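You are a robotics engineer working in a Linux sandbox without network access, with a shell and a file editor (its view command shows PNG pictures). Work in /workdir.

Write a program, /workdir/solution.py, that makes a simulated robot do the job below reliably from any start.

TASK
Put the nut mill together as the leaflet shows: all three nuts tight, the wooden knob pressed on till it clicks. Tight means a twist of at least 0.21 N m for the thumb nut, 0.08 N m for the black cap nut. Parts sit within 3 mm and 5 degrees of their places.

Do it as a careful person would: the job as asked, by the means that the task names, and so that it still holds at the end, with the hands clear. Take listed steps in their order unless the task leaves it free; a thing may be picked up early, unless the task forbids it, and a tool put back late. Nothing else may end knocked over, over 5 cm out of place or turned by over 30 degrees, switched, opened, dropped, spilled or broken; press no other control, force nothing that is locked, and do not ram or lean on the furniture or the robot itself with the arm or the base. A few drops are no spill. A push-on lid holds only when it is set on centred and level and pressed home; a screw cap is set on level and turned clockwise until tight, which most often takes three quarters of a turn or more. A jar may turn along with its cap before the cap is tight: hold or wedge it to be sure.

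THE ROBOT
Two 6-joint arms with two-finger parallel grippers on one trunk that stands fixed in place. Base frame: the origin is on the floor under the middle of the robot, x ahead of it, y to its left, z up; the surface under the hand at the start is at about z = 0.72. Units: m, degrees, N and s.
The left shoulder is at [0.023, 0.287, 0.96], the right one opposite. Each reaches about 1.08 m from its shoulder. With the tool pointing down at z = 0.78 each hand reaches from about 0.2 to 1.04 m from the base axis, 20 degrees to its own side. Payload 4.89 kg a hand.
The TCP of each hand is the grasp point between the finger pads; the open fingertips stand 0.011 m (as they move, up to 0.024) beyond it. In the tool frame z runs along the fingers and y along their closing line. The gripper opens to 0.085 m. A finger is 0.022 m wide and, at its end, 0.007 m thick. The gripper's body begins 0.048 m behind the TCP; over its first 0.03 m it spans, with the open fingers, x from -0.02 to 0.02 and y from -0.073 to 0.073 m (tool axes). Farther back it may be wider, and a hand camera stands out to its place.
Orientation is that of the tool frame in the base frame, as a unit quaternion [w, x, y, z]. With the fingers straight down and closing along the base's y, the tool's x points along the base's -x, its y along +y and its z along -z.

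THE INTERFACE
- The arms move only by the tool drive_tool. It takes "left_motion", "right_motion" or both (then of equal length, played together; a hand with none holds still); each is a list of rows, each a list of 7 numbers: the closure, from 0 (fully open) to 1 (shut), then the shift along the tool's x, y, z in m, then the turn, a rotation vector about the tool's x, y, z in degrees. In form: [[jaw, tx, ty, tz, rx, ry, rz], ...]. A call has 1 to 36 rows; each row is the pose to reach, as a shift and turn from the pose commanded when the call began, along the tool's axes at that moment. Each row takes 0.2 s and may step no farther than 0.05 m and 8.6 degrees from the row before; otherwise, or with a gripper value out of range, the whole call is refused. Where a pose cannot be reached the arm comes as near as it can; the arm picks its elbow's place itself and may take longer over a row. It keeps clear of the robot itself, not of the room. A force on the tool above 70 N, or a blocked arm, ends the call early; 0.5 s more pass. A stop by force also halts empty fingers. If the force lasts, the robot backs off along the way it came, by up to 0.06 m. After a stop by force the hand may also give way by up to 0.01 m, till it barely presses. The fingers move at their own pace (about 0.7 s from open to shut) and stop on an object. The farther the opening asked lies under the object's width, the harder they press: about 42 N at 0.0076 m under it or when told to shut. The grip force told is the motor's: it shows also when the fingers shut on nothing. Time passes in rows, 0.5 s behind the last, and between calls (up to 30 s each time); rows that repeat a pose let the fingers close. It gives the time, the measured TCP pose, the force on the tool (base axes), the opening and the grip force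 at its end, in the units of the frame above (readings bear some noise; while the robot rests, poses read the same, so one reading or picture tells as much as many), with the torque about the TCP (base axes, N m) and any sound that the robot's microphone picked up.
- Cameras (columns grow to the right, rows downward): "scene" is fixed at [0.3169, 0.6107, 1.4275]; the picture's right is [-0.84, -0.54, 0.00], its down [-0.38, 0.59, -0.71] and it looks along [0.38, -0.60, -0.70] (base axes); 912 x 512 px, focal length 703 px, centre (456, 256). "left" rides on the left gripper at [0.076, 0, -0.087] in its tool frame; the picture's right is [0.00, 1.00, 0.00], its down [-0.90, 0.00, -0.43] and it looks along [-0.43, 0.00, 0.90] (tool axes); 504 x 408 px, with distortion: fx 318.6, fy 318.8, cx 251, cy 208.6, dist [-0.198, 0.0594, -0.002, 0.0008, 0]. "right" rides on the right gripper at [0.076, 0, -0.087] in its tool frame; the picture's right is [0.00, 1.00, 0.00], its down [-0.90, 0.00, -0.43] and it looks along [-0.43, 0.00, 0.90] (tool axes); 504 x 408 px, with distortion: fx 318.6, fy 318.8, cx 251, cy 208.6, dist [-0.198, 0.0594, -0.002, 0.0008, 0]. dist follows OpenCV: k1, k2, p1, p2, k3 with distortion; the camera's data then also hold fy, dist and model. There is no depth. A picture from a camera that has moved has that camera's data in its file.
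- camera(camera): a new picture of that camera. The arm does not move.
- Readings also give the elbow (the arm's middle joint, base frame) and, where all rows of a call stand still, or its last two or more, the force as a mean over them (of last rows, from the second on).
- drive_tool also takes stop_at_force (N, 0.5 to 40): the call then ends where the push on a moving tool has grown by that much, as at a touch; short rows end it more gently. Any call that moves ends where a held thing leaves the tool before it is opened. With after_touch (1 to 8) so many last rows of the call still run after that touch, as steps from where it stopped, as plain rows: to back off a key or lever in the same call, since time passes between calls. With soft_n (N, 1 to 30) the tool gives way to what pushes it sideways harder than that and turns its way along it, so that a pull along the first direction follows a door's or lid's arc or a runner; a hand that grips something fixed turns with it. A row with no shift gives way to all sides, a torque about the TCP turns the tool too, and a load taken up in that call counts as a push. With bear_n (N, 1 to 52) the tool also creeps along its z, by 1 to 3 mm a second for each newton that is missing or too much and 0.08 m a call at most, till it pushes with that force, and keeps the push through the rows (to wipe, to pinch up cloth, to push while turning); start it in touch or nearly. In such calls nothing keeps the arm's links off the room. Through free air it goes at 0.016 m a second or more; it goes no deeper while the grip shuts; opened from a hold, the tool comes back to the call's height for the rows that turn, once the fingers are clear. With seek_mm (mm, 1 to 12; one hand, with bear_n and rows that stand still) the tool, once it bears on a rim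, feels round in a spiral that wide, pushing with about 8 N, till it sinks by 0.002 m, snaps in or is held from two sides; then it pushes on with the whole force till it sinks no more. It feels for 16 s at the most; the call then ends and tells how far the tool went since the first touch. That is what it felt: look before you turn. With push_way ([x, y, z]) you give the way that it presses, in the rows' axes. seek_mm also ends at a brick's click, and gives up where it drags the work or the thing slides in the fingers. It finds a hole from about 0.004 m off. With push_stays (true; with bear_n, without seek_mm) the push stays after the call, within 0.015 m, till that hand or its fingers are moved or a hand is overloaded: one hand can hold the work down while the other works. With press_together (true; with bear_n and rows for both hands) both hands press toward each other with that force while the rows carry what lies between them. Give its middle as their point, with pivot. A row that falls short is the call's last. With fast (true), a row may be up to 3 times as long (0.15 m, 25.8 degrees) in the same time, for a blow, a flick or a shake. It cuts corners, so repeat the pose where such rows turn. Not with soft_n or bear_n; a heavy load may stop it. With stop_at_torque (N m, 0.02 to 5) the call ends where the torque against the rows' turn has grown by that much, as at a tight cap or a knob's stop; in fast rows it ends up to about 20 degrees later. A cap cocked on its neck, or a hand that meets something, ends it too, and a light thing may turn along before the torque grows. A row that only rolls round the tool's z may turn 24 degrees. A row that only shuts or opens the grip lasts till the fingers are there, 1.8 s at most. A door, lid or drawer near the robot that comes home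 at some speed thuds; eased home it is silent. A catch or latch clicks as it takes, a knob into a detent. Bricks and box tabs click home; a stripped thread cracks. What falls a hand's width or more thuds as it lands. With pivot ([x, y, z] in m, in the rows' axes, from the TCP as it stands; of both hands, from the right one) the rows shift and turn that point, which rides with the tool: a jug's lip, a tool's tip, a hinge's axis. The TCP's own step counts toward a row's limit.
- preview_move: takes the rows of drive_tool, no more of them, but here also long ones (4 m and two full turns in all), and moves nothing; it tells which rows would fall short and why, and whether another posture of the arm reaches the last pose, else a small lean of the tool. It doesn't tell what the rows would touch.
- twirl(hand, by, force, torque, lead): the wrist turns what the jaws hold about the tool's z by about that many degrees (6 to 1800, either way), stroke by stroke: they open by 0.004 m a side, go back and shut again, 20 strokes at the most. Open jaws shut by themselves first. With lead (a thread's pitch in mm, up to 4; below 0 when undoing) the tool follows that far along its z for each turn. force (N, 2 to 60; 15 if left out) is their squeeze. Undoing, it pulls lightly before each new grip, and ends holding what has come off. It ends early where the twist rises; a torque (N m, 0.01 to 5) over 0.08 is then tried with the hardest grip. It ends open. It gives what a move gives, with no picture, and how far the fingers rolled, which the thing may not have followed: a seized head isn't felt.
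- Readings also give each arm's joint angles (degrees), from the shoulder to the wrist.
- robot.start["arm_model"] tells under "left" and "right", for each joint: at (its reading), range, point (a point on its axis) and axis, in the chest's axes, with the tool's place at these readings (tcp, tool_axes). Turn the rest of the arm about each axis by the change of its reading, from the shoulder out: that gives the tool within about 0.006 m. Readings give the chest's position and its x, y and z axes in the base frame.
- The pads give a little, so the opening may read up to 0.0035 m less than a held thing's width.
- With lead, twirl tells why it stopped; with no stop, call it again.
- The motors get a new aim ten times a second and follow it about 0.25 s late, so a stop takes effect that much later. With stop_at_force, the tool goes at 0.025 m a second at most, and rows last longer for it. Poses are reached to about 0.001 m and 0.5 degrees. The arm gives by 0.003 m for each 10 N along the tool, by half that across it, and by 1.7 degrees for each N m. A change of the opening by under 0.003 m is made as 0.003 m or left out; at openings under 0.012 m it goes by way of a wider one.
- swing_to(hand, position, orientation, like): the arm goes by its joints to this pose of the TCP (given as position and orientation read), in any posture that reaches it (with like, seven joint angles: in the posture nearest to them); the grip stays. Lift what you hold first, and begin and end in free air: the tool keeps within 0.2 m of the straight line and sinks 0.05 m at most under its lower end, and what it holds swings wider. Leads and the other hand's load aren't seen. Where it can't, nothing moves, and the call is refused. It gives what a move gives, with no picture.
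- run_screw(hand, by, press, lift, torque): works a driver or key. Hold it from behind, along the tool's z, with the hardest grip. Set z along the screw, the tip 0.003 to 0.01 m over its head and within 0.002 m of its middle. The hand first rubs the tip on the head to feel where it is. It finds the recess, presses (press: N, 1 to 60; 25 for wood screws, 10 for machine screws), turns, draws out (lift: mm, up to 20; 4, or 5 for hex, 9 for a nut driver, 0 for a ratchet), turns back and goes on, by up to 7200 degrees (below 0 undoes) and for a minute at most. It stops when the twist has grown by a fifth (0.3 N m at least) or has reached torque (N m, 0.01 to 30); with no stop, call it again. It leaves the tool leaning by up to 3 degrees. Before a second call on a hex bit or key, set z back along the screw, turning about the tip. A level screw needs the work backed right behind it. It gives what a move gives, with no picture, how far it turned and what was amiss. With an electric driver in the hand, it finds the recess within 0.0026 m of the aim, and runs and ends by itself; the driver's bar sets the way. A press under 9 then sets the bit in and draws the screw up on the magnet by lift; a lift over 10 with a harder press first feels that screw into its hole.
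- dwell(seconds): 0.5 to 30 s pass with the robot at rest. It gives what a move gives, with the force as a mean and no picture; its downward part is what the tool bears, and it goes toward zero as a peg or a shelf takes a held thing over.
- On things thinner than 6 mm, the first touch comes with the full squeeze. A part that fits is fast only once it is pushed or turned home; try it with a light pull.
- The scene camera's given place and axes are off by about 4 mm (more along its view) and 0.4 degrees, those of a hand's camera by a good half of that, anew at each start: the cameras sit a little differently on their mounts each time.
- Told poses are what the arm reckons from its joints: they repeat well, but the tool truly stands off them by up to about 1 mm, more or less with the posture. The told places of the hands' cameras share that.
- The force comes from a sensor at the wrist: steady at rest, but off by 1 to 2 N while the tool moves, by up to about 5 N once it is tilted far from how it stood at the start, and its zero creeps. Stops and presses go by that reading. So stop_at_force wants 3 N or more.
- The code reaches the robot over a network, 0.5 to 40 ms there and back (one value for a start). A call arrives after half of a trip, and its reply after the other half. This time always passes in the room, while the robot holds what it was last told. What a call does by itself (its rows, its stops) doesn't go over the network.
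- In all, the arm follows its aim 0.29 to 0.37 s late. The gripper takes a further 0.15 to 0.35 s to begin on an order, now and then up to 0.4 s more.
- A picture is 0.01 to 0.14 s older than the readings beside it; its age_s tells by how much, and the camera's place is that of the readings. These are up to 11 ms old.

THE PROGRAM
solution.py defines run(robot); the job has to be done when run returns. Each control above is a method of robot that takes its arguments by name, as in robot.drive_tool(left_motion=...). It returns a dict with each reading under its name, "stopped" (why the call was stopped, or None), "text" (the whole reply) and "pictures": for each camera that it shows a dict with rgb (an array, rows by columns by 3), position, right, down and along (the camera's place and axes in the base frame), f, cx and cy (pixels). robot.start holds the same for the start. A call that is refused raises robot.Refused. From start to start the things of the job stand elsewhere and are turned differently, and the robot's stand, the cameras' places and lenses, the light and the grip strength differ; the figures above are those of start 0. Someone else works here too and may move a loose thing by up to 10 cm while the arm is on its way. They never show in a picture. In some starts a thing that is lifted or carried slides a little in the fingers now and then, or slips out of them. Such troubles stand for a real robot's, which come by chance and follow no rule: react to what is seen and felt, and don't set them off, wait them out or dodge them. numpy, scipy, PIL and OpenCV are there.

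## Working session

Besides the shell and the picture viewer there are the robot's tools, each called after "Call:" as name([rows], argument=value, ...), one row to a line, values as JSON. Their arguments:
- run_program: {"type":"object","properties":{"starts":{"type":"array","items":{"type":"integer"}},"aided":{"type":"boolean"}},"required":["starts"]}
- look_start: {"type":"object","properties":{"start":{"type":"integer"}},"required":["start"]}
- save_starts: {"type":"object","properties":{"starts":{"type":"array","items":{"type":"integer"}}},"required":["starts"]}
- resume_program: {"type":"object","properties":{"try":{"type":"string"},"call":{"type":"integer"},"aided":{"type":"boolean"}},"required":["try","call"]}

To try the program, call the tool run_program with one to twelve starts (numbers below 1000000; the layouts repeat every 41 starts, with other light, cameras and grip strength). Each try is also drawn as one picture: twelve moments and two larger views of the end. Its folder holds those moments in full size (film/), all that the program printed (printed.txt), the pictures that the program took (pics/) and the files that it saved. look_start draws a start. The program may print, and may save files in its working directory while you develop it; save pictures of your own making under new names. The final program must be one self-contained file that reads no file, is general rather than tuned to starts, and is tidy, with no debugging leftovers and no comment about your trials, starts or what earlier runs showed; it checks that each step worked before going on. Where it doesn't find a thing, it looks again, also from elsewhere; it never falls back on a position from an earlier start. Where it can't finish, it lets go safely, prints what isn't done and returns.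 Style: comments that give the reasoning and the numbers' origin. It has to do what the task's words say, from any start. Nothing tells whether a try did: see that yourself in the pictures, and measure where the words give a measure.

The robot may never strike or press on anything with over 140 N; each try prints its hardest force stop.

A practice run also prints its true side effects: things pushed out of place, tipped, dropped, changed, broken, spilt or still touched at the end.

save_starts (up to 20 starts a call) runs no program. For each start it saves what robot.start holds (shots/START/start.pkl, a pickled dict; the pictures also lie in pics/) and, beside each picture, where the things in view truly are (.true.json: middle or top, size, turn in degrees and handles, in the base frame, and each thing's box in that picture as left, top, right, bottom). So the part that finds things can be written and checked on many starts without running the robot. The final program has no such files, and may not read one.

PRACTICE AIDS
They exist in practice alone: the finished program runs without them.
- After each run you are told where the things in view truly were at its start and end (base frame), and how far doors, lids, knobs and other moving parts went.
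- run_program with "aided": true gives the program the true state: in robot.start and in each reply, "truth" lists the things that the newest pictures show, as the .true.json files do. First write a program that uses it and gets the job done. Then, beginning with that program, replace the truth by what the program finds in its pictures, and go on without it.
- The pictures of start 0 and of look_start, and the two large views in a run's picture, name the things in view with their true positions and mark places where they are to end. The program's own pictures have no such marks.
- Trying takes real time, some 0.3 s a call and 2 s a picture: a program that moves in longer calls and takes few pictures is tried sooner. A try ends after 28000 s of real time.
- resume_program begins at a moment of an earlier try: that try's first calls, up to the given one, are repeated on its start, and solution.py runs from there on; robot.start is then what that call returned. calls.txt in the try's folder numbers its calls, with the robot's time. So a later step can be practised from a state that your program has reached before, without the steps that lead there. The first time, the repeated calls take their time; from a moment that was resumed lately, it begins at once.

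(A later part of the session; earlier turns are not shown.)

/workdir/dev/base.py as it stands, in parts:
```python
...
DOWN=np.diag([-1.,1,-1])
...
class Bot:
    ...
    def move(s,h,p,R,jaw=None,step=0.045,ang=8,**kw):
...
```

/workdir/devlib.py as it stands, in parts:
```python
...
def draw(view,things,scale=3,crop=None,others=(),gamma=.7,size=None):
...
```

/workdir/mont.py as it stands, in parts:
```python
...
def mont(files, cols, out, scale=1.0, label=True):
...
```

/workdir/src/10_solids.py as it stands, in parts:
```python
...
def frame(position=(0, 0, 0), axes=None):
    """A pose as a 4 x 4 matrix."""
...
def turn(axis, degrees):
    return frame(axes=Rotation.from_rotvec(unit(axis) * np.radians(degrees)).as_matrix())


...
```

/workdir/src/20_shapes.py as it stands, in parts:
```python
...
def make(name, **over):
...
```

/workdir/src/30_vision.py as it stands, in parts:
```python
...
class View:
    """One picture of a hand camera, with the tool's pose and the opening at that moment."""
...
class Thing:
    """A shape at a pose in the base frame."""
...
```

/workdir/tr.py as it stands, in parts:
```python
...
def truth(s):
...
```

```bash
cd /workdir && cat src/20_shapes.py src/30_vision.py
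```

```text
# ---------------------------------------------------------------- the things, as measured (mm)
D = dict(
    mill=dict(bx=94, by=74, bz=10, wx=73.8, wy=59.8, ox=46.2, oz=55, tz0=78, tz=92, tx=76.1, ty=62.1, hr=26.2, kw=4.5, kl=36, kz=84,
              px=63, pr=6.4, pz=146, sr=3.9, sz=168.7, cy=8.7, cz=61.5, cr=8.7, ci=6.2, ct=76),
    drawer=dict(w=45, b=53, f=-53, h=40, t=4, pw=52, pf=-61, ph=46, kz=23, kr=11, k0=69, k1=87, nr=4.5),
    ring=dict(r=29, rb=25.3, ri=21.5, z1=12, z2=21.5, rt=26.5, h=24, ll=35, lw=3.7, l0=5),
    hopper=dict(rf=33, zf=13, r=51, zr=43, h=52, ri=48.3, rl=26, zl=14, rs=30),
    shaft=dict(fr=4, fz=15, cr=16, c1=17, c2=37, ct=9.5, r=6, z1=114, sq=4, z2=126, tr=3.6, h=140),
    bridge=dict(l=77, w=16, cr=8, h=8, hr=10, sx=62, sr=4.5),
    nut=dict(r=14.7, rb=9, zb=4, h=15, ri=4),
    bush=dict(r=13.7, rb=9.5, zb=7.5, h=17.5, ri=6.4),
    collar=dict(r=12, h=12, ri=6.5),
    crank=dict(r0=14, r1=10, l=85, h=12, sq=4.3, pr=4, ph=27),
    cap=dict(r=14.8, z1=14, r2=13, z2=18, h=21, ri=4),
    knob=dict(r0=12.5, z1=18, r1=12.5, r=14, z2=30, r3=11, h=36, ri=4),
    board=dict(x=150, y=105, h=8),
    pad=dict(w=11, y0=0, y1=6.5, tip=0, l=37.5, c=2),
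)
FORWARD = turn(X, 90)  # z along -y


def make(name, **over):
    d = type("d", (), {**D[name], **over})
    if name == "mill":
        s = np.degrees(np.arcsin(d.kw / d.hr))
        bore = np.vstack([arc(0, 0, d.hr, -90 + s, 90 - s, 20), [(d.kw, d.kl), (-d.kw, d.kl)],
                          arc(0, 0, d.hr, 90 + s, 270 - s, 20), [(-d.kw, -d.kl), (d.kw, -d.kl)]])
        post = [(0, d.tz), (d.pr, d.tz), (d.pr, d.pz), (d.sr, d.pz), (d.sr, d.sz), (0, d.sz)]
        return Shape("mill body", [
            Slab(rectangle(-d.bx, d.bx, -d.by, d.by, 3), 0, d.bz, colour="black"),
            Slab([(d.wx, d.wy), (-d.wx, d.wy), (-d.wx, -d.wy), (-d.ox, -d.wy), (-d.ox, 50), (d.ox, 50), (d.ox, -d.wy), (d.wx, -d.wy)], d.bz, d.oz),
            Slab(rectangle(-d.wx, d.wx, -d.wy, d.wy), d.oz, d.tz0, [rectangle(-47, 47, -48, 48)]),
            Slab(rectangle(-d.tx, d.tx, -d.ty, d.ty, 3), d.tz0, d.tz, [bore]),
            Spun(post, shift(d.px * MM), "steel"), Spun(post, shift(-d.px * MM), "steel"),
            box(-47, 47, -d.cy, d.cy, d.cz - 5, d.cz, colour="steel"),
            Spun([(d.ci, d.cz), (d.cr, d.cz), (d.cr, d.ct), (d.ci, d.ct)], colour="steel"),
        ], 4, colour="wood")
    if name == "drawer":
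        return Shape("drawer", [
            Slab(rectangle(-d.w, d.w, d.f - 1, d.b), 0, d.h, [rectangle(-d.w + d.t, d.w - d.t, d.f - .5, d.b - d.t)]),
            box(-d.w + 1, d.w - 1, d.f, d.b - 1, .01, 4), box(-d.pw, d.pw, d.pf, d.f, 0, d.ph),
            Spun([(0, -d.pf), (d.nr, -d.pf), (d.nr, d.k0 - 2), (d.kr, d.k0 + 2), (d.kr, d.k1 - 1.5), (d.kr - 1.5, d.k1), (0, d.k1)],
                 shift(z=d.kz * MM) @ FORWARD, "brass")], 3, colour="brown")
    if name == "ring":
        return Shape("grinding ring", [
            Spun([(d.ri - 2, 0), (d.rb, 0), (d.rb, d.z1), (d.r, d.z1), (d.r, d.z2), (d.rt, d.h), (d.ri, d.h)]),
            box(-d.lw, d.lw, 24, d.ll, d.l0, d.z1), box(-d.lw, d.lw, -d.ll, -24, d.l0, d.z1)], 2, 2, "steel")
    if name == "hopper":
        return Shape("hopper", [Spun([(d.rs, 0), (d.rf, 0), (d.rf, d.zf), (d.r, d.zr), (d.r, d.h), (d.ri, d.h), (d.ri, d.zr + .7),
                                      (d.rl, d.zl), (d.rs, d.zl - 2)])], 3, 0, "red")
    if name == "shaft":
        return Shape("grinding shaft", [
            Spun([(0, 0), (d.fr, 0), (d.fr, d.fz), (d.cr, d.fz), (d.cr, d.c1), (d.ct, d.c2), (d.r, d.c2 + 1), (d.r, d.z1), (0, d.z1)]),
            rod(d.sq, d.z1, d.z2), rod(d.tr, d.z2, d.h)], 2, 0, "steel")
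    if name == "bridge":
        return Shape("bridge", [Slab(rectangle(-d.l, d.l, -d.w, d.w, d.cr), 0, d.h,
                                     [arc(0, 0, d.hr), arc(d.sx, 0, d.sr), arc(-d.sx, 0, d.sr)])], 2.5, 2, "black")
    if name in ("nut", "bush"):
        return Shape(name, [Spun([(d.ri, 0), (d.rb, 0), (d.rb, d.zb), (d.r, d.zb), (d.r, d.h), (d.ri, d.h)])], 1.5, 0,
                     "brass" if name == "nut" else "white")
    if name == "collar":
        return Shape(name, [Spun([(d.ri, 0), (d.r, 0), (d.r, d.h), (d.ri, d.h)])], 1.5, 0, "blue")
    if name == "crank":
        return Shape(name, [Slab(np.vstack([arc(0, 0, d.r0, 87.3, 272.7, 20), arc(d.l, 0, d.r1, -87.3, 87.3, 16)]), 0, d.h,
                                 [rectangle(-d.sq, d.sq, -d.sq, d.sq)]), rod(d.pr, d.h, d.ph, at=shift(d.l * MM))], 2, 1, "steel")
    if name == "cap":
        return Shape(name, [Spun([(0, 12), (d.ri, 12), (d.ri, 0), (d.r, 0), (d.r, d.z1), (d.r2, d.z1), (d.r2, d.z2),
                                  (d.r2 * .6, d.h - (d.h - d.z2) * .33), (0, d.h)])], 1.5, 0, "black")
    if name == "knob":
        return Shape(name, [Spun([(0, 15), (d.ri, 15), (d.ri, 0), (d.r0, 0), (d.r1, d.z1), (d.r, d.z2), ((d.r + d.r3) / 2 + .6, (d.z2 + d.h) / 2 + .3), (d.r3, d.h - 1), (0, d.h)])], 1.5, 0, "brown")
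    if name == "pad":
        half = 42.65
        return Shape(name, [Slab(np.vstack([arc(d.w - d.c, 11 + d.tip - d.c, d.c, 0, 90, 4), arc(d.c - d.w, 11 + d.tip - d.c, d.c, 90, 180, 4), [(-d.w, 11 - d.l), (d.w, 11 - d.l)]]),
                                 *sorted((side * (half + d.y0), side * (half + d.y1))), at=FORWARD) for side in (1, -1)], 1.0)
    if name == "board":
        return Shape(name, [box(-d.x, d.x, -d.y, d.y, 0, d.h)], 6, 2, "wood")


TABLE_Z = 0.72
FULL_GAP = 0.0854


def fingertip(gap):
    """How far the fingertips stand beyond the TCP: the fingers swing on links 57.5 mm long."""
    return 0.011 + np.sqrt(0.0575 ** 2 - (0.037 - (FULL_GAP - gap) / 2) ** 2) - 0.044


@functools.cache
def finger_shape(gap_mm):
    """One finger with its linkage (on the +y side), for this opening."""
    half, tip = gap_mm / 2, fingertip(gap_mm * MM) / MM
    knuckle = np.interp(gap_mm, (0, 30, 85), (64, 69, 72)), np.interp(gap_mm, (0, 30, 85), (-62, -72, -92))
    sideways = frame(axes=np.array([Y, Z, X]).T)
    return Shape("finger", [
        Slab([(half + 7.5, tip), (half, tip), (half, tip - 38), (half + 15, tip - 38), (half + 13.5, tip - 4), (half + 7.5, tip - 2)],
             -11, 11, at=sideways),
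        Slab([(half + 15, tip - 33), (half + 0.1, tip - 38), (min(half, 15) + 0.1, -48), (0.1, -48), (0.1, -104), (38, -104),
              (knuckle[0] - 6, knuckle[1] - 9), knuckle, (half + 34, tip - 46)], -19, 19, at=sideways)], 3)


# ---------------------------------------------------------------- pictures

# The hand camera's nominal place on the tool, from the robot's description.
NOMINAL_MOUNT = frame((0.0757, 0, -0.087), np.array([Y, unit((-0.903, 0, -0.4295)), unit((-0.4295, 0, 0.903))]).T)


def sample(image, pixels, interpolation=cv2.INTER_LINEAR):
    """The image's values at an array of (column, row) positions."""
    flat = pixels.reshape(-1, 2).astype(np.float32)
    padded = np.vstack([flat, np.zeros((256 - len(flat) % 256, 2), np.float32)]).reshape(-1, 256, 2)
    values = cv2.remap(image, padded, None, interpolation, borderMode=cv2.BORDER_REPLICATE)
    return values.reshape(-1, *image.shape[2:])[:len(flat)].reshape(pixels.shape[:-1] + image.shape[2:])


class View:
    """One picture of a hand camera, with the tool's pose and the opening at that moment."""

    def __init__(self, picture, correction, gap):
        self.rgb = np.asarray(picture["rgb"], np.float32)
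        axes = Rotation.from_matrix(np.array([picture["right"], picture["down"], picture["along"]]).T).as_matrix()
        self.told = frame(picture["position"], axes)
        self.correction, self.gap = correction, gap
        self.focal = np.array([picture["f"], picture.get("fy", picture["f"])])
        self.centre = np.array([picture["cx"], picture["cy"]])
        self.lens = np.asarray(picture.get("dist", np.zeros(5)), float)
        self.size = np.array(self.rgb.shape[1::-1])
        self.tool = self.told @ inverse(NOMINAL_MOUNT)

    @property
    def pose(self):
        return self.told @ self.correction

    def project(self, points):
        """Pixels of points that are given in the camera's frame; those far out of view land off the picture."""
        depth = np.maximum(points[..., 2], 0.005)
        x, y = points[..., 0] / depth, points[..., 1] / depth
        r2 = np.minimum(x * x + y * y, 2.0)
        k1, k2, p1, p2, k3 = self.lens
        radial = 1 + r2 * (k1 + r2 * (k2 + r2 * k3))
        return np.stack([x * radial + 2 * p1 * x * y + p2 * (r2 + 2 * x * x),
                         y * radial + p1 * (r2 + 2 * y * y) + 2 * p2 * x * y], -1) * self.focal + self.centre

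    def pixels(self, points):
        return self.project(apply(inverse(self.pose), points))

    def unblocked(self):
        """1 where the picture shows the room, 0 at its border and on the hand's own fingers."""
        mask = np.ones(self.rgb.shape[:2], np.uint8)
        to_camera = inverse(NOMINAL_MOUNT @ self.correction)
        for side in (1, -1):
            for solid in finger_shape(round(self.gap / MM)).solids:
                corners = [np.c_[solid.outline.loops[0], np.full(len(solid.outline.loops[0]), height)]
                           for height in (solid.bottom, solid.top)]
                corners = apply(solid.at, np.vstack(corners)) * (1, side, 1)
                if len(corners) > 12:
                    corners = corners[np.abs(corners[:, 1]) > self.gap / 2 - MM]
                pixels = self.project(apply(to_camera, corners))
                cv2.fillConvexPoly(mask, cv2.convexHull(np.round(pixels).astype(np.int32)), 0)
        mask[[0, -1], :] = mask[:, [0, -1]] = 0
        return cv2.erode(mask, np.ones((5, 5), np.uint8)).astype(np.float32)

    def slopes(self):
        """The picture's gradient to the right and downward, per colour, relative to the local brightness."""
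        smooth = cv2.GaussianBlur(self.rgb, (0, 0), 0.7)
        level = cv2.GaussianBlur(self.rgb.mean(2), (0, 0), 6)[..., None] + 25
        return [cv2.Scharr(smooth, cv2.CV_32F, *way, scale=1 / 32) / level for way in ((1, 0), (0, 1))]

    def grain(self):
        """The gradient that noise alone gives: most of a picture is plain."""
        return float(np.percentile(np.linalg.norm(self.slopes[0], axis=2), 40)) + 0.003

    def edge_peaks(self, pixels, normals, reach):
        """Along each normal: the offsets (pixels) of the three strongest edges, and their strengths from 0 to 1."""
        offsets = np.arange(-reach - 0.5, reach + 0.6, 0.5)
        tangents = normals[:, ::-1] * (1, -1)
        line = pixels[:, None] + offsets[:, None] * normals[:, None]
        gx, gy = (sum(sample(slope, line + side * tangents[:, None], cv2.INTER_CUBIC) for side in (-1, 0, 1)) / 3
                  for slope in self.slopes)
        across = np.linalg.norm(gx * normals[:, None, :1] + gy * normals[:, None, 1:], axis=2)
        along = np.linalg.norm(gx * tangents[:, None, :1] + gy * tangents[:, None, 1:], axis=2)
        left, mid, right = across[:, :-2], across[:, 1:-1], across[:, 2:]
        clear = np.maximum(mid - 1.2 * along[:, 1:-1] - self.grain, 0)
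        strength = np.where((mid > left) & (mid >= right), clear / (clear + 0.03), 0)
        place = offsets[1:-1] + 0.25 * (left - right) / np.minimum(left - 2 * mid + right, -1e-9)
        best = np.argsort(-strength, 1)[:, :3]
        return np.take_along_axis(np.clip(place, -reach - 1, reach + 1), best, 1), np.take_along_axis(strength, best, 1)


# ---------------------------------------------------------------- fitting shapes to pictures

class Thing:
    """A shape at a pose in the base frame."""

    def __init__(self, shape, pose):
        self.shape, self.pose = shape, pose

    @property
    def middle(self):
        return apply(self.pose, self.shape.middle)

    @property
    def axis(self):
        return self.pose[:3, 2]

    def distance(self, points):
        return self.shape.distance(apply(inverse(self.pose), points))


def outline_in(view, thing, others=()):
    """The thing's edge points that show in this view, in its own frame: place, direction and weight."""
    eye = view.pose[:3, 3]
    points, tangents, weights = thing.shape.contour(apply(inverse(thing.pose), eye))
    placed = apply(thing.pose, points)
    shown = sample(view.unblocked, view.pixels(placed)) > 0.99
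    for other in others:
        into = inverse(other.pose)
        shown[shown] = ~other.shape.hides(apply(into, placed[shown]), apply(into, eye))
    return points[shown], tangents[shown], weights[shown]


def linearise(view, pose, points, tangents):
    """Pixels and normals of edge points, and how far each moves along its normal per m of shift in the camera's frame."""
    to_camera = inverse(view.pose) @ pose
    seen = apply(to_camera, points)
    pixels = view.project(seen)
    rates = np.stack([(view.project(seen + 1e-5 * axis) - pixels) / 1e-5 for axis in (X, Y, Z)], -1)
    normals = unit(np.einsum("nij,nj->ni", rates, tangents @ to_camera[:3, :3].T))[:, ::-1] * (1, -1)
    return seen, pixels, normals, np.einsum("ni,nij->nj", normals, rates)


def robust_step(rates, offsets, strengths, weights, stiffness, pull, width):
    """The change of the unknowns that lays most edge points on edges; each may choose among its peaks."""
    step, rows = np.zeros(rates.shape[1]), np.arange(len(rates))
    for _ in range(4):
        misses = offsets - (rates @ step)[:, None]
        merit = strengths / (1 + (misses / width) ** 2) ** 2
        chosen = np.argmax(merit, 1)
        weighted = rates.T * (merit[rows, chosen] * weights / max(width, 1.0) ** 2)
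        step = np.linalg.solve(weighted @ rates + stiffness, weighted @ offsets[rows, chosen] + pull)
    return step, weighted @ rates


FINE = (3.0, 1.5, 0.9, 0.6, 0.6)  # how far off (pixels) an edge may lie in each round of a fit


def fit(shape, pose, views, slack, others=(), widths=FINE, held=False, expected=None):
    """Moves a shape's pose until its edges lie on those of the pictures; gives the pose and its score.

    slack: how far (mm along, degrees about the shape's axes) it may plausibly lie from the expected pose.
    held: the pose is in the tool's frame, and so differs in the room from view to view."""
    stiffness = np.diag(1 / (np.array(slack, float) * np.repeat((MM, np.pi / 180), 3)) ** 2)
    centre = frame(shape.middle)
    expected = inverse((pose if expected is None else expected) @ centre)
    for round_, width in enumerate(widths):
        placed = [view.tool @ pose if held else pose for view in views]
        if round_ % 2 == 0:
            outlines = [outline_in(view, Thing(shape, at), others) for view, at in zip(views, placed)]
        blocks = []
        for view, at, (points, tangents, weights) in zip(views, placed, outlines):
            if len(points):
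                _, pixels, normals, rates = linearise(view, at, points, tangents)
                rates = rates @ (inverse(view.pose) @ at)[:3, :3]
                blocks.append((np.c_[rates, np.cross(points - shape.middle, rates)],
                               *view.edge_peaks(pixels, normals, np.ceil(2 * width + 0.5)), weights))
        if not blocks:
            return pose, 0.0
        rates, offsets, strengths, weights = (np.concatenate(column) for column in zip(*blocks))
        step, _ = robust_step(rates, offsets, strengths, weights, stiffness,
                              -stiffness @ unscrew(expected @ pose @ centre), width)
        pose = pose @ centre @ screw(step) @ inverse(centre)
    support = np.max(strengths * np.exp(-0.5 * ((offsets - (rates @ step)[:, None]) / 0.8) ** 2), 1)
    return pose, float(support @ weights / (weights.sum() + 5))
```

```bash
cd /workdir && cat devlib.py dev/base.py dev/ex1.py tr.py mont.py
```

```text
import glob,pickle,sys,os
exec(''.join(open(f).read() for f in sorted(glob.glob('/workdir/src/[0-9]*.py'))))
from mont import mont
np.set_printoptions(precision=2,suppress=True,linewidth=160)
def draw(view,things,scale=3,crop=None,others=(),gamma=.7,size=None):
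    im=(255*(view.rgb[...,::-1]/255)**gamma).astype(np.uint8)
    im=cv2.resize(im,None,fx=scale,fy=scale,interpolation=cv2.INTER_CUBIC); allp=[]
    for t in things:
        P,T,w=outline_in(view,t,[o for o in others if o is not t])
        px=(view.pixels(apply(t.pose,P))+.5)*scale-.5; allp.append(px)
        for (u,v),ww in zip(px,w): cv2.circle(im,(int(u*16),int(v*16)),12,(0,255,0) if ww>.8 else (255,0,255),-1,cv2.LINE_AA,4)
    if crop:
        c=(view.pixels(things[0].middle)*scale).astype(int); h=int(crop*scale/2)
        im=cv2.copyMakeBorder(im,h,h,h,h,0); c=np.clip(c,0,view.size*scale); im=im[c[1]:c[1]+2*h,c[0]:c[0]+2*h]
    if size: im=cv2.resize(im,(size,size),interpolation=cv2.INTER_AREA)
    return cv2.rotate(im,cv2.ROTATE_180)
def bundle(name,obs,keys,corr=None,widths=(4,3,2,1.5,1,.8,.6,.6,.6),slack=(10,10,10,10,10,10),ds=1.5,verbose=True):
    """obs: list of [pose, [views]]; fits dims (keys), poses, and the correction matrices in corr (list of arrays, changed in place)"""
    corr=corr or []; d0=dict(D[name]); p0=[o[0].copy() for o in obs]
    for width in widths:
        sh=make(name); base,_=sh.gather('edges',sh.step); dd=[]
        for k in keys:
            s2=make(name,**{k:D[name][k]+1e-4}); r2,_=s2.gather('edges',s2.step)
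            dd.append((r2[:,:3]-base[:,:3])/1e-4 if len(r2)==len(base) else 0*base[:,:3])
        from scipy.spatial import cKDTree
        tree=cKDTree(base[:,:3]); n=len(keys)+6*len(obs)+6*len(corr); B=[]
        for i,(pose,views) in enumerate(obs):
            for v in views:
                P,T,w=outline_in(v,Thing(sh,pose))
                if not len(P): continue
                seen,px,nm,rt=linearise(v,pose,P,T); J=np.zeros((len(P),n)); ro=rt@(inverse(v.pose)@pose)[:3,:3]; idx=tree.query(P)[1]
                for j in range(len(keys)): J[:,j]=np.sum(ro*dd[j][idx],1)
                a=len(keys)+6*i; J[:,a:a+6]=np.c_[ro,np.cross(P,ro)]
                for j,c in enumerate(corr):
                    if c is v.correction: a=len(keys)+6*len(obs)+6*j; J[:,a:a+6]=-np.c_[rt,np.cross(seen,rt)]
                B.append((J,*v.edge_peaks(px,nm,np.ceil(2*width+.5)),w))
        J,o,s,w=(np.concatenate(c) for c in zip(*B))
        U=np.repeat((MM,np.pi/180),3)
        sig=np.r_[np.full(len(keys),ds),np.tile(np.array(slack)*U,len(obs)),np.tile(np.array([2,2,2,.2,.2,.2])*U,len(corr))]
        cur=np.concatenate([[D[name][k]-d0[k] for k in keys]]+[unscrew(inverse(a)@b[0]) for a,b in zip(p0,obs)]+[unscrew(c) for c in corr])
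        st,H=robust_step(J,o,s,w,np.diag(sig**-2.),-cur/sig**2,width)
        for j,k in enumerate(keys): D[name][k]+=st[j]
        for i in range(len(obs)): obs[i][0]=obs[i][0]@screw(st[len(keys)+6*i:][:6])
        for j,c in enumerate(corr): c[:]=c@screw(st[len(keys)+6*len(obs)+6*j:][:6])
    if verbose:
        sd=np.sqrt(np.diag(np.linalg.inv(H+np.diag(sig**-2.))))
        m=np.take_along_axis(o-(J@st)[:,None],np.argmax(s/(1+((o-(J@st)[:,None])/.8)**2)**2,1)[:,None],1)[:,0]
        print(name,' '.join('%s=%.2f(%.2f)'%(k,D[name][k],sd[j]*.5) for j,k in enumerate(keys)),'med|r|=%.2f'%np.median(abs(m)))
        for c in corr: print(' corr',unscrew(c)/U)
    return make(name)
import numpy as np, cv2, time, pickle
from scipy.spatial.transform import Rotation as Rot

def quat_R(q):
    return Rot.from_quat([q[1],q[2],q[3],q[0]]).as_matrix()
def R_quat(R):
    x,y,z,w=Rot.from_matrix(R).as_quat(); return [w,x,y,z]
def unit(v):
    v=np.asarray(v,float); return v/np.linalg.norm(v)
def rot(axis,deg):
    return Rot.from_rotvec(unit(axis)*np.radians(deg)).as_matrix()
DOWN=np.diag([-1.,1,-1])
CAM_P=np.array([0.076,0,-0.087]); CAM_R=np.array([[0,1,0],[-0.9023,0,-0.431],[-0.431,0,0.9023]]).T
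class Bot:
    def __init__(s,robot):
        s.r=robot; s.last=robot.start; s.jaw={'left':0.,'right':0.}; s.n=0
    def pose(s,h):
        return np.array(s.last[h+'_position']),quat_R(s.last[h+'_orientation'])
    def move(s,h,p,R,jaw=None,step=0.045,ang=8,**kw):
        if jaw is not None: s.jaw[h]=jaw
        while True:
            p0,R0=s.pose(h)
            d=R0.T@(np.array(p)-p0); rv=np.degrees(Rot.from_matrix(R0.T@R).as_rotvec())
            n=max(1,int(np.ceil(max(np.linalg.norm(d)/step,np.linalg.norm(rv)/ang))))
            rows=[[s.jaw[h],*(d*k/n),*(rv*k/n)] for k in range(1,min(n,36)+1)]
            s.last=s.r.drive_tool(**{h+'_motion':rows},**kw)
            if n<=36 or s.last['stopped']: return s.last
    def look(s,h,target,dist,az,el,roll=0):
        # camera looks along az/el
        a=np.array([np.cos(np.radians(el))*np.cos(np.radians(az)),np.cos(np.radians(el))*np.sin(np.radians(az)),-np.sin(np.radians(el))])
        r=np.array([-np.sin(np.radians(az)),np.cos(np.radians(az)),0])
        C=np.array([r,np.cross(a,r),a]).T@rot([0,0,1],roll)
        R=C@CAM_R.T
        p=np.array(target)-a*dist-R@CAM_P
        return p,R
    def snap(s,cam,name=None):
        r=s.r.camera(camera=cam); s.last={**s.last,**r}
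        return r

MIR=np.diag([1.,-1,1])
def ik(h,p,R):
    p=np.array(p,float)
    if h=='left': p=MIR@p; R=MIR@R@MIR
    z=R[:,2]; W=p-0.242*z-np.array([0.06,-0.42,0.96])
    D=np.hypot(W[0],W[1])
    if D<0.15: return None
    q1=np.arctan2(W[1],W[0])-np.arcsin(0.134/D)
    e=np.array([np.cos(q1),np.sin(q1),0]); n=np.array([-e[1],e[0],0])
    a=np.cross(z,n); a/=np.linalg.norm(a)+1e-12
    q6=np.arccos(np.clip(z@n,-1,1))
    W1=W-0.1*a; r,hh=W1@e,W1[2]
    c=(r*r+hh*hh-0.425**2-0.392**2)/(2*.425*.392)
    if abs(c)>1: return None
    q4=np.arccos(c); q2=np.arctan2(r,hh)-np.arctan2(.392*np.sin(q4),.425+.392*c)
    q5=q2+q4+np.pi/2-np.arctan2(a@e,a[2])
    q7=np.arctan2(np.cross(-a,R[:,0])@z,-a@R[:,0])
    q=np.degrees([q1,q2,0,q4,q5,q6,q7]); q[4]=(q[4]+66)%360-66
    return q
def ok(h,p,R):
    q=ik(h,p,R)
    return q is not None and 10<q[3]<160 and 15<q[5]<165 and abs(q[6])<172
def run(robot):
    b=Bot(robot)
    T={}
    for t in robot.start['truth']: T.setdefault(t['name'],t)
    log=[]
    def shot(h,name):
        r=b.r.camera(camera=h)
        log.append(dict(name=name,hand=h,pic=r['pictures'][h],pose=b.pose(h),truth=r['truth'],last={k:v for k,v in b.last.items() if k not in('pictures','truth')}))
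    def tip(g): return 0.011+np.sqrt(.0575**2-(.037-(.0854-g)/2)**2)-.044
    def grip(h,g):
        b.jaw[h]=1-g/.0854; b.last=robot.drive_tool(**{h+'_motion':[[b.jaw[h],0,0,0,0,0,0]]})
    def show(h,name,off,ztip,w,yaw,back=True):
        o='left' if h=='right' else 'right'; s=1 if h=='left' else -1
        c=np.array(T[name]['centre']); p=c+[off[0],off[1],0]; p[2]=ztip+tip(w)
        R=rot([0,0,1],yaw)@DOWN
        b.move(h,[p[0],p[1],0.95],R,jaw=1-(w+.02)/.0854); b.move(h,p,R); grip(h,0)
        f0=b.last[h+'_contact_force']
        b.move(h,[p[0],p[1],0.95],R)
        q=np.array([0.68,0.06*s,1.0]); b.move(h,q,R)
        r=robot.dwell(seconds=.5); print(name,r[h+'_finger_gap'],r[h+'_grasp_force'],r[h+'_contact_force'],r[h+'_moment'])
        shot(h,name)
        ctr=q+(c-p)
        for el,dy in ((0,0),(-25,50)):
            Rq=rot([0,0,1],dy*s)@R
            b.move(h,q,Rq); ctr=q+rot([0,0,1],dy*s)@(c-p)
            pp,RR=b.look(o,ctr,0.165 if w>.02 else 0.2,25*s,el)
            if ok(o,pp,RR): b.move(o,pp,RR); b.move(o,pp,RR); shot(o,name)
            else: print('no view',name,el)
        b.move(o,pp-RR[:,2]*.05,RR)
        b.move(h,[p[0],p[1],0.95],R); b.move(h,p+[0,0,.0005],R); grip(h,w+.02); b.move(h,[p[0],p[1],0.95],R)
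    if T['mill body']['centre'][0]>.72:
        b.move('left',[0.55,0.2,1.0],b.look('left',[0,0,0],.1,-25,0)[1])
        for n,w,z in (('white bush',.028,.739),('blue collar',.024,.735),('thumb nut',.03,.737),('black cap nut',.03,.738)):
            show('right',n,(0,0),z,w,0)
        show('right','mill crank',(0,0),.737,.024,90)
    else:
        b.move('right',[0.55,-0.2,1.0],b.look('right',[0,0,0],.1,25,0)[1])
        show('left','grinding ring',(0,0),.746,.058,72)
        show('left','red hopper',(0,0.049),.771,.004,0)
        y=np.radians(T['catch drawer']['yaw'])
        show('left','catch drawer',(-.04*np.sin(y)*-1,-.04*np.cos(y)),.763,.007,90)
    pickle.dump(log,open('log.pkl','wb'))
import json,glob,pickle
def truth(s):
    out={}
    for c in ['scene','left','right']:
        d=json.load(open(f'shots/{s}/pics/000_{c}.true.json'))
        k=0
        for t in d['things']:
            n=t['name']
            key=(n,tuple(t['centre']))
            out[key]=t
    return list(out.values())
import sys, cv2, numpy as np
def mont(files, cols, out, scale=1.0, label=True):
    ims=[cv2.imread(f) if isinstance(f,str) else f for f in files]
    h=max(i.shape[0] for i in ims); w=max(i.shape[1] for i in ims)
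    rows=(len(ims)+cols-1)//cols
    M=np.zeros((rows*h,cols*w,3),np.uint8)
    for k,i in enumerate(ims):
        M[k//cols*h:k//cols*h+i.shape[0],k%cols*w:k%cols*w+i.shape[1]]=i
        if label and isinstance(files[k],str):
            cv2.putText(M,files[k][-34:],(k%cols*w+3,k//cols*h+14),0,0.45,(0,255,255),1)
    if scale!=1: M=cv2.resize(M,None,fx=scale,fy=scale,interpolation=cv2.INTER_CUBIC if scale>1 else cv2.INTER_AREA)
    cv2.imwrite(out,M)
if __name__=='__main__':
    mont(sys.argv[4:],int(sys.argv[2]),sys.argv[1],float(sys.argv[3]))
```

View /workdir/start0/pics/000_scene.png

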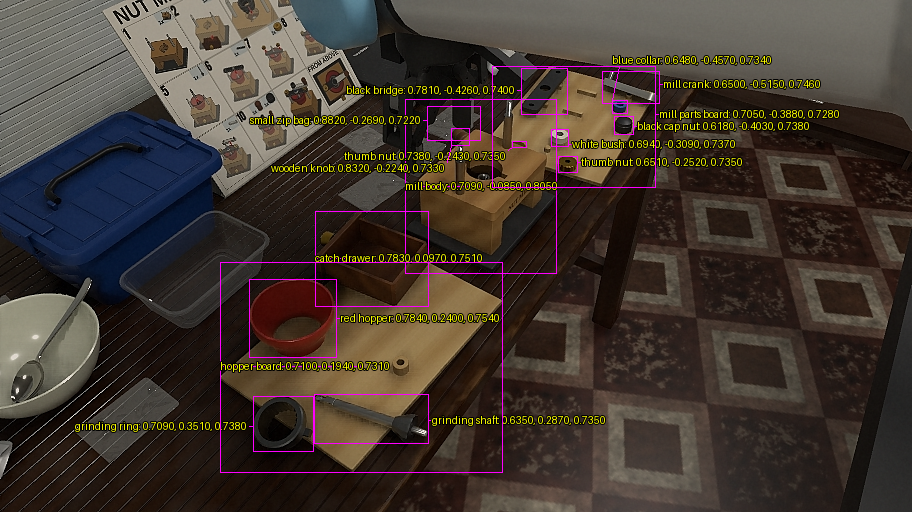

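```bash
cd /workdir && python -c "
from tr import truth
for t in truth(0): print(t)
" | cut -c1-330; python mont.py v/a.png 2 1.5 start0/pics/000_left.png start0/pics/000_right.png; ls runs/007_start5 runs/007_start5/pics | head -30
```

```text
{'name': 'mill body', 'centre': [0.709, -0.085, 0.805], 'size': [0.19, 0.15, 0.17], 'yaw': -91.0, 'tilt': 0, 'foot_top_z': [0.72, 0.89], 'box': [391, 113, 518, 250]}
{'name': 'catch drawer', 'centre': [0.783, 0.097, 0.751], 'size': [0.104, 0.14, 0.046], 'yaw': 95.0, 'tilt': 0, 'foot_top_z': [0.728, 0.774]}
{'name': 'grinding ring', 'centre': [0.709, 0.351, 0.738], 'size': [0.058, 0.07, 0.024], 'yaw': 104.0, 'tilt': 17, 'foot_top_z': [0.716, 0.761]}
{'name': 'red hopper', 'centre': [0.784, 0.24, 0.754], 'size': [0.102, 0.102, 0.052], 'yaw': 176.0, 'tilt': 0, 'foot_top_z': [0.728, 0.78]}
{'name': 'grinding shaft', 'centre': [0.635, 0.287, 0.735], 'size': [0.033, 0.032, 0.14], 'yaw': 101.0, 'tilt': 91, 'foot_top_z': [0.717, 0.753]}
{'name': 'black bridge', 'centre': [0.781, -0.426, 0.74], 'size': [0.154, 0.032, 0.008], 'yaw': -85.0, 'tilt': 0, 'foot_top_z': [0.736, 0.744], 'box': [157, 210, 275, 243]}
{'name': 'white bush', 'centre': [0.694, -0.309, 0.737], 'size': [0.028, 0.027, 0.018], 'yaw': 140.0, 'tilt': 0, 'foot_top_z': [0.728, 0.745], 'box': [298, 151, 323, 176]}
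{'name': 'blue collar', 'centre': [0.648, -0.457, 0.734], 'size': [0.024, 0.024, 0.012], 'yaw': -165.0, 'tilt': 0, 'foot_top_z': [0.728, 0.74], 'box': [175, 113, 197, 135]}
{'name': 'mill crank', 'centre': [0.65, -0.515, 0.746], 'size': [0.109, 0.028, 0.027], 'yaw': -6.0, 'tilt': 34, 'foot_top_z': [0.725, 0.766], 'box': [125, 80, 153, 174]}
{'name': 'thumb nut', 'centre': [0.651, -0.252, 0.735], 'size': [0.03, 0.029, 0.015], 'yaw': -152.0, 'tilt': 0, 'foot_top_z': [0.728, 0.743], 'box': [347, 114, 375, 142]}
{'name': 'thumb nut', 'centre': [0.738, -0.243, 0.735], 'size': [0.03, 0.029, 0.015], 'yaw': -154.0, 'tilt': 0, 'foot_top_z': [0.728, 0.743], 'box': [346, 185, 370, 209]}
{'name': 'black cap nut', 'centre': [0.618, -0.403, 0.738], 'size': [0.03, 0.029, 0.021], 'yaw': -112.0, 'tilt': 0, 'foot_top_z': [0.728, 0.749], 'box': [218, 84, 244, 112]}
{'name': 'wooden knob', 'centre': [0.832, -0.224, 0.733], 'size': [0.028, 0.028, 0.036], 'yaw': -142.0, 'tilt': 82, 'foot_top_z': [0.713, 0.754], 'box': [345, 242, 374, 270]}
{'name': 'hopper board', 'centre': [0.71, 0.194, 0.731], 'size': [0.3, 0.21, 0.023], 'yaw': -93.0, 'tilt': 0, 'foot_top_z': [0.72, 0.743]}
{'name': 'mill parts board', 'centre': [0.705, -0.388, 0.728], 'size': [0.3, 0.21, 0.017], 'yaw': -85.0, 'tilt': 0, 'foot_top_z': [0.72, 0.737], 'box': [110, 74, 371, 247]}
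{'name': 'small zip bag', 'centre': [0.882, -0.269, 0.722], 'corners': [[0.916, -0.224, 0.722], [0.851, -0.222, 0.722], [0.848, -0.316, 0.722], [0.913, -0.319, 0.722]], 'top_z': 0.723, 'box': [291, 261, 356, 297]}
runs/007_start5:
calls.txt
film
film.png
pics
printed.txt
solution.py

runs/007_start5/pics:
000_left.json
000_left.png
000_right.json
000_right.png
000_scene.json
000_scene.png
006_right.json
006_right.png
011_right.json
011_right.png
016_right.json
016_right.png
020_right.json
020_right.png
025_right.json
025_right.png
030_right.json
030_right.png
034_right.json
034_right.png
036_right.json
```

View /workdir/v/a.png

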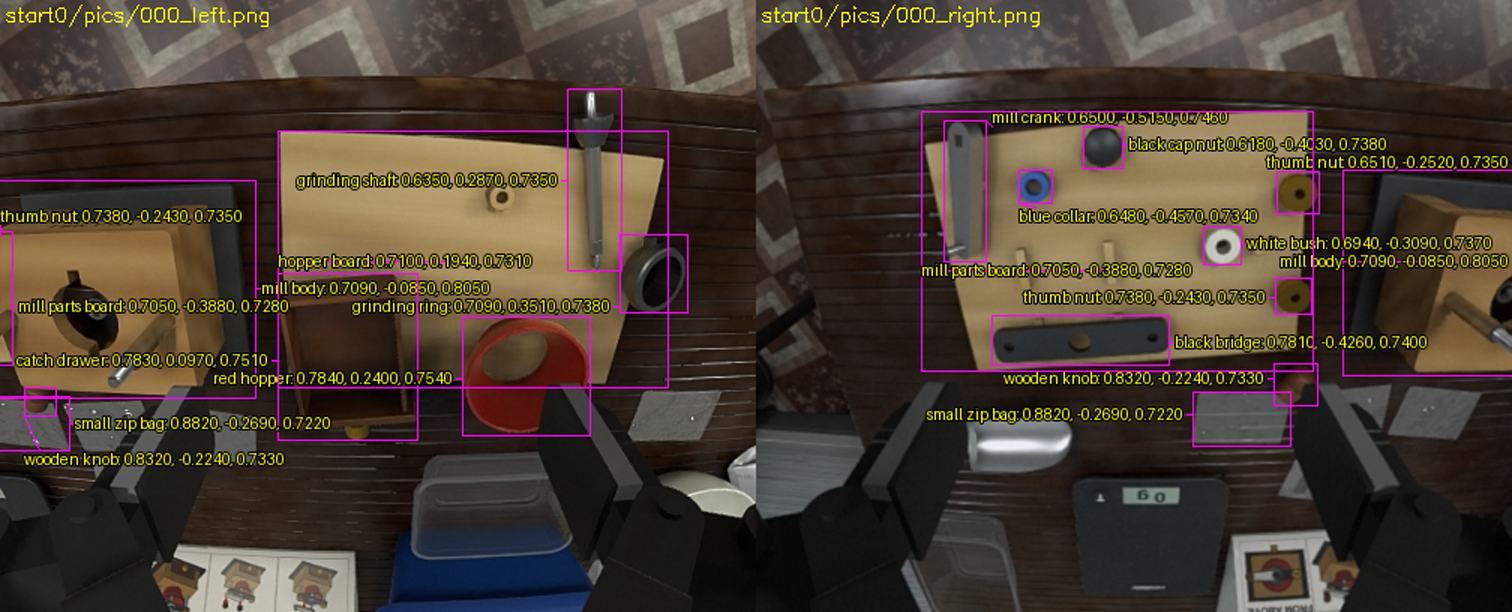

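```bash
cd /workdir && cat > t2.py <<'EOF'
from devlib import *
for f in ['runs/010_start33/log.pkl','runs/010_start20/log.pkl']:
    L=pickle.load(open(f,'rb'))
    for i,e in enumerate(L):
        t=[x for x in e['truth'] if x['name']==e['name']]
        print(i,e['name'],e['hand'],e['pose'][0],[(x['centre'],x['yaw'],x['tilt'],x['size']) for x in t], e['last'].get(e['hand']+'_finger_gap'))
EOF
python t2.py; cat runs/007_start5/pics/006_right.json | head -40; cat t1.py
```

```text
0 white bush right [ 0.68 -0.06  1.  ] [([0.681, -0.06, 0.974], -147.0, 0, [0.028, 0.027, 0.018])] 0.0267
1 white bush left [ 0.63 -0.04  1.01] [([0.681, -0.059, 0.974], -147.0, 0, [0.028, 0.027, 0.018])] 0.0853
2 white bush left [ 0.62 -0.03  0.98] [([0.681, -0.06, 0.973], 163.0, 0, [0.028, 0.027, 0.018])] 0.0853
3 blue collar right [ 0.68 -0.06  1.  ] [([0.68, -0.06, 0.974], 140.0, 0, [0.024, 0.024, 0.012])] 0.024
4 blue collar left [ 0.63 -0.04  1.01] [([0.68, -0.06, 0.975], 140.0, 0, [0.024, 0.024, 0.012])] 0.0853
5 blue collar left [ 0.62 -0.03  0.98] [([0.68, -0.06, 0.975], 90.0, 0, [0.024, 0.024, 0.012])] 0.0853
6 thumb nut right [ 0.68 -0.06  1.  ] [([0.68, -0.06, 0.975], -87.0, 0, [0.03, 0.029, 0.015]), ([0.768, -0.29, 0.735], -71.0, 0, [0.03, 0.029, 0.015])] 0.03
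7 thumb nut left [ 0.63 -0.04  1.01] [([0.681, -0.061, 0.974], -87.0, 0, [0.03, 0.029, 0.015]), ([0.768, -0.29, 0.735], -71.0, 0, [0.03, 0.029, 0.015])] 0.0853
8 thumb nut left [ 0.62 -0.03  0.98] [([0.68, -0.059, 0.975], -136.0, 1, [0.03, 0.029, 0.015]), ([0.768, -0.29, 0.735], -71.0, 0, [0.03, 0.029, 0.015])] 0.0853
9 black cap nut right [ 0.68 -0.06  1.  ] [([0.68, -0.06, 0.976], 13.0, 1, [0.03, 0.029, 0.021])] 0.03
10 black cap nut left [ 0.63 -0.04  1.01] [([0.68, -0.06, 0.977], 13.0, 0, [0.03, 0.029, 0.021])] 0.0853
11 black cap nut left [ 0.62 -0.03  0.98] [([0.68, -0.06, 0.977], -37.0, 0, [0.03, 0.029, 0.021])] 0.0853
12 mill crank right [ 0.68 -0.06  1.  ] [([0.68, -0.057, 0.987], -90.0, 2, [0.109, 0.028, 0.027])] 0.0248
13 mill crank left [ 0.63 -0.04  1.02] [([0.679, -0.057, 0.987], -90.0, 2, [0.109, 0.028, 0.027])] 0.0853
14 mill crank left [ 0.62 -0.03  0.99] [([0.682, -0.058, 0.987], -140.0, 2, [0.109, 0.028, 0.027])] 0.0853
0 grinding ring left [0.68 0.06 1.  ] [([0.68, 0.061, 0.976], 162.0, 0, [0.058, 0.07, 0.024])] 0.0577
1 grinding ring right [0.63 0.04 1.01] [([0.68, 0.06, 0.975], 162.0, 0, [0.058, 0.07, 0.024])] 0.0851
2 grinding ring right [0.62 0.03 0.98] [([0.679, 0.06, 0.975], -148.0, 0, [0.058, 0.07, 0.024])] 0.0851
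3 red hopper left [0.68 0.06 1.  ] [([0.679, 0.012, 0.959], 135.0, 1, [0.102, 0.102, 0.052])] 0.0025
4 red hopper right [ 0.6  -0.03  0.99] [([0.68, 0.012, 0.958], 135.0, 1, [0.102, 0.102, 0.052])] 0.0851
5 red hopper right [ 0.63 -0.01  0.95] [([0.715, 0.028, 0.958], -176.0, 2, [0.102, 0.102, 0.052])] 0.0851
6 catch drawer left [0.68 0.06 1.  ] [([0.722, 0.059, 0.963], -90.0, 0, [0.104, 0.14, 0.046])] 0.0081
7 catch drawer right [0.64 0.02 0.99] [([0.721, 0.059, 0.963], -90.0, 0, [0.104, 0.14, 0.046])] 0.0851
8 catch drawer right [0.62 0.05 0.95] [([0.707, 0.092, 0.963], -40.0, 0, [0.104, 0.14, 0.046])] 0.0851
{"position": [0.7675, -0.4626, 0.8955], "right": [-0.0054, 1.0, -0.0047], "down": [0.9855, 0.006, 0.1695], "along": [0.1695, -0.0037, -0.9855], "f": 318.6, "cx": 251.0, "cy": 208.6, "fy": 318.8, "dist": [-0.198, 0.0594, -0.002, 0.0008, 0], "model": "radial", "age_s": 0.02}from devlib import *
L=pickle.load(open('runs/009_start9/log.pkl','rb'))
l=L[21]; v=View(l['pic'],np.eye(4),.0853); v.__dict__['unblocked']=np.ones((408,504),np.float32)
im=draw(v,[Thing(make('pad'),v.tool)],5,gamma=.5)
cv2.imwrite('v/a.png',np.hstack([im[200:850,330:830],im[200:850,1700:2200]]))
```

```bash
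cd /workdir && cat > t2.py <<'EOF'
from devlib import *
import sys
SHORT={'white bush':'bush','blue collar':'collar','thumb nut':'nut','black cap nut':'cap','mill crank':'crank','grinding ring':'ring','red hopper':'hopper','catch drawer':'drawer'}
ims=[]
for f in ['runs/010_start33/log.pkl','runs/010_start20/log.pkl']:
    L=pickle.load(open(f,'rb'))
    for i,e in enumerate(L):
        if i%3==0: continue
        t=[x for x in e['truth'] if x['name']==e['name']][0]
        n=SHORT[e['name']]; sh=make(n)
        v=View(e['pic'],np.eye(4),.0853)
        pose=frame(t['centre'])@turn(Z,t['yaw'])@frame(-sh.middle)
        pose,sc=fit(sh,pose,[v],(3,3,3,3,3,3),widths=(6,4,3,2,1.5,1,.8))
        crop=sh.radius*2.6/0.165*318
        im=(255*(v.rgb[...,::-1]/255)**.55).astype(np.uint8)
        ims.append(draw(v,[Thing(sh,pose)],8 if crop<150 else 3,crop=crop,size=380,gamma=.55))
        print(n,sc)
mont(ims,4,'v/a.png')
EOF
python t2.py
```

```text
bush 0.5615128956983892
bush 0.44557227819476936
collar 0.6280729785072027
collar 0.6100404771240885
nut 0.5636036883521391
nut 0.4842543885111978
cap 0.4796319637258063
cap 0.5388502259351139
crank 0.6282154188710645
crank 0.6395500698848587
ring 0.4848078233112283
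ring 0.5019318279461523
hopper 0.48335051641025645
hopper 0.43029961305145153
drawer 0.4912435032126362
drawer 0.5355274737601214
```

View /workdir/v/a.png

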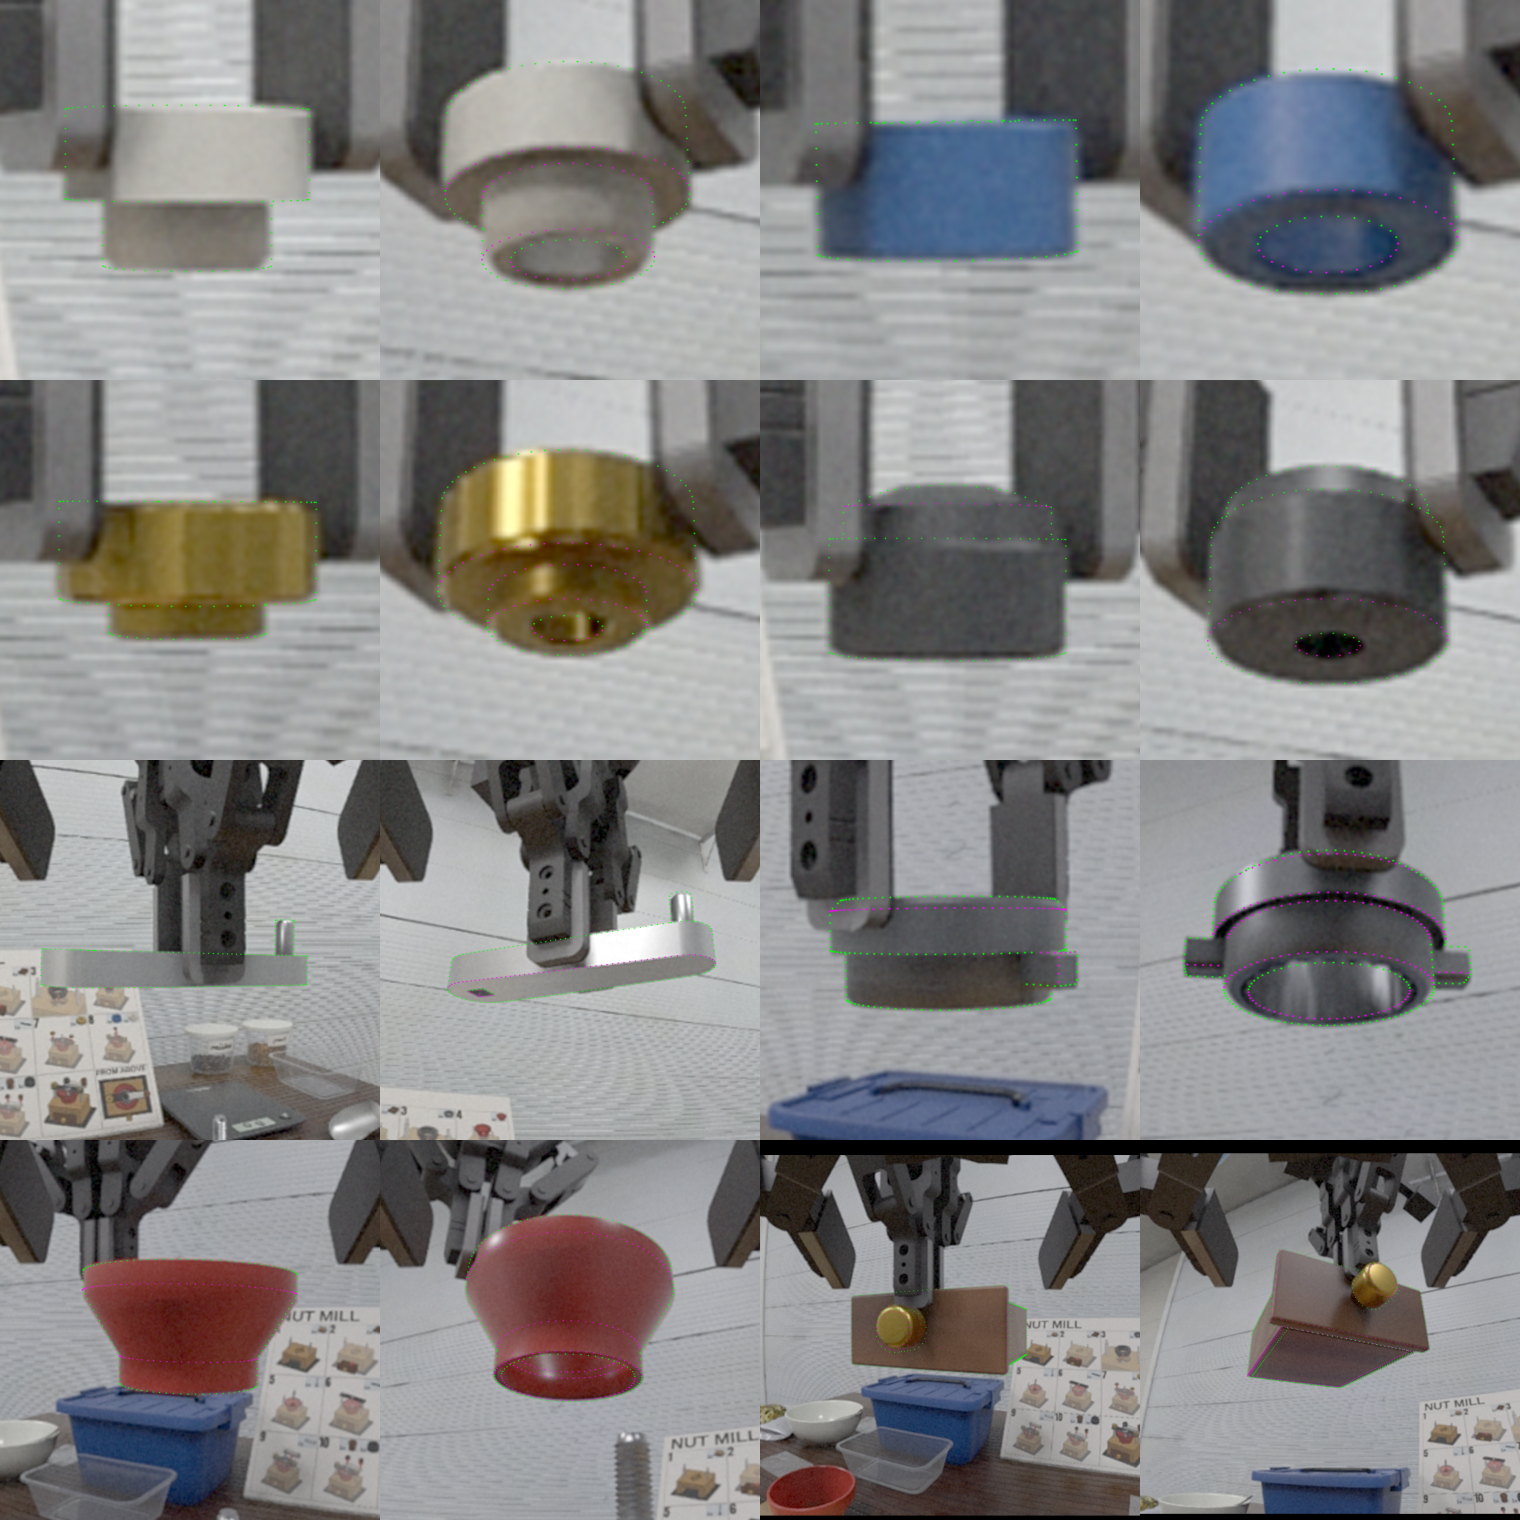

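```bash
cd /workdir && cat > dev/ex2.py <<'EOF'
def run(robot):
    b=Bot(robot); h='right'
    np.set_printoptions(precision=2,suppress=True,linewidth=160)
    b.move(h,[0.72,-0.25,0.95],DOWN)
    def rd(tag):
        p,R=b.pose(h); print(tag,(p-p0)*1000,np.degrees(Rot.from_matrix(R0.T@R).as_rotvec()),b.last[h+'_contact_force'],round(b.last['t'],2))
    p0,R0=np.array([0.72,-0.25,0.95]),DOWN
    rd('arr')
    b.last=robot.dwell(seconds=1); rd('dwell')
    for ax in (0,1,2):
        for sg,n in ((1,5),(-1,5)):
            for k in range(n):
                d=np.zeros(3); d[ax]=sg*.0003
                b.last=robot.drive_tool(right_motion=[[0,*d,0,0,0]]); rd('ax%d %+d'%(ax,sg))
    for k in range(3):
        b.last=robot.drive_tool(right_motion=[[0,0,0,0,0,0,0]]); rd('zero')
    for d in ([0,0,.02],[0,0,-.02],[.02,0,0],[-.02,0,0],[0,.02,0],[0,-.02,0]):
        b.last=robot.drive_tool(right_motion=[[0,*d,0,0,0]]); rd(str(d))
        b.last=robot.dwell(seconds=.5); rd('dwell')
    for k in range(5):
        b.last=robot.drive_tool(right_motion=[[0,0,0,.004*j,0,0,0] for j in (1,2)]); rd('down')
    b.last=robot.drive_tool(right_motion=[[0,0,0,.02,0,0,0]],stop_at_force=5); rd('down f')
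    b.last=robot.drive_tool(right_motion=[[0,0,0,-.06*j/2,0,0,0] for j in (1,2)]); rd('up')
    print(b.last['text'])
EOF
cat dev/base.py dev/ex2.py > solution.py
```

```text
(no output)
```

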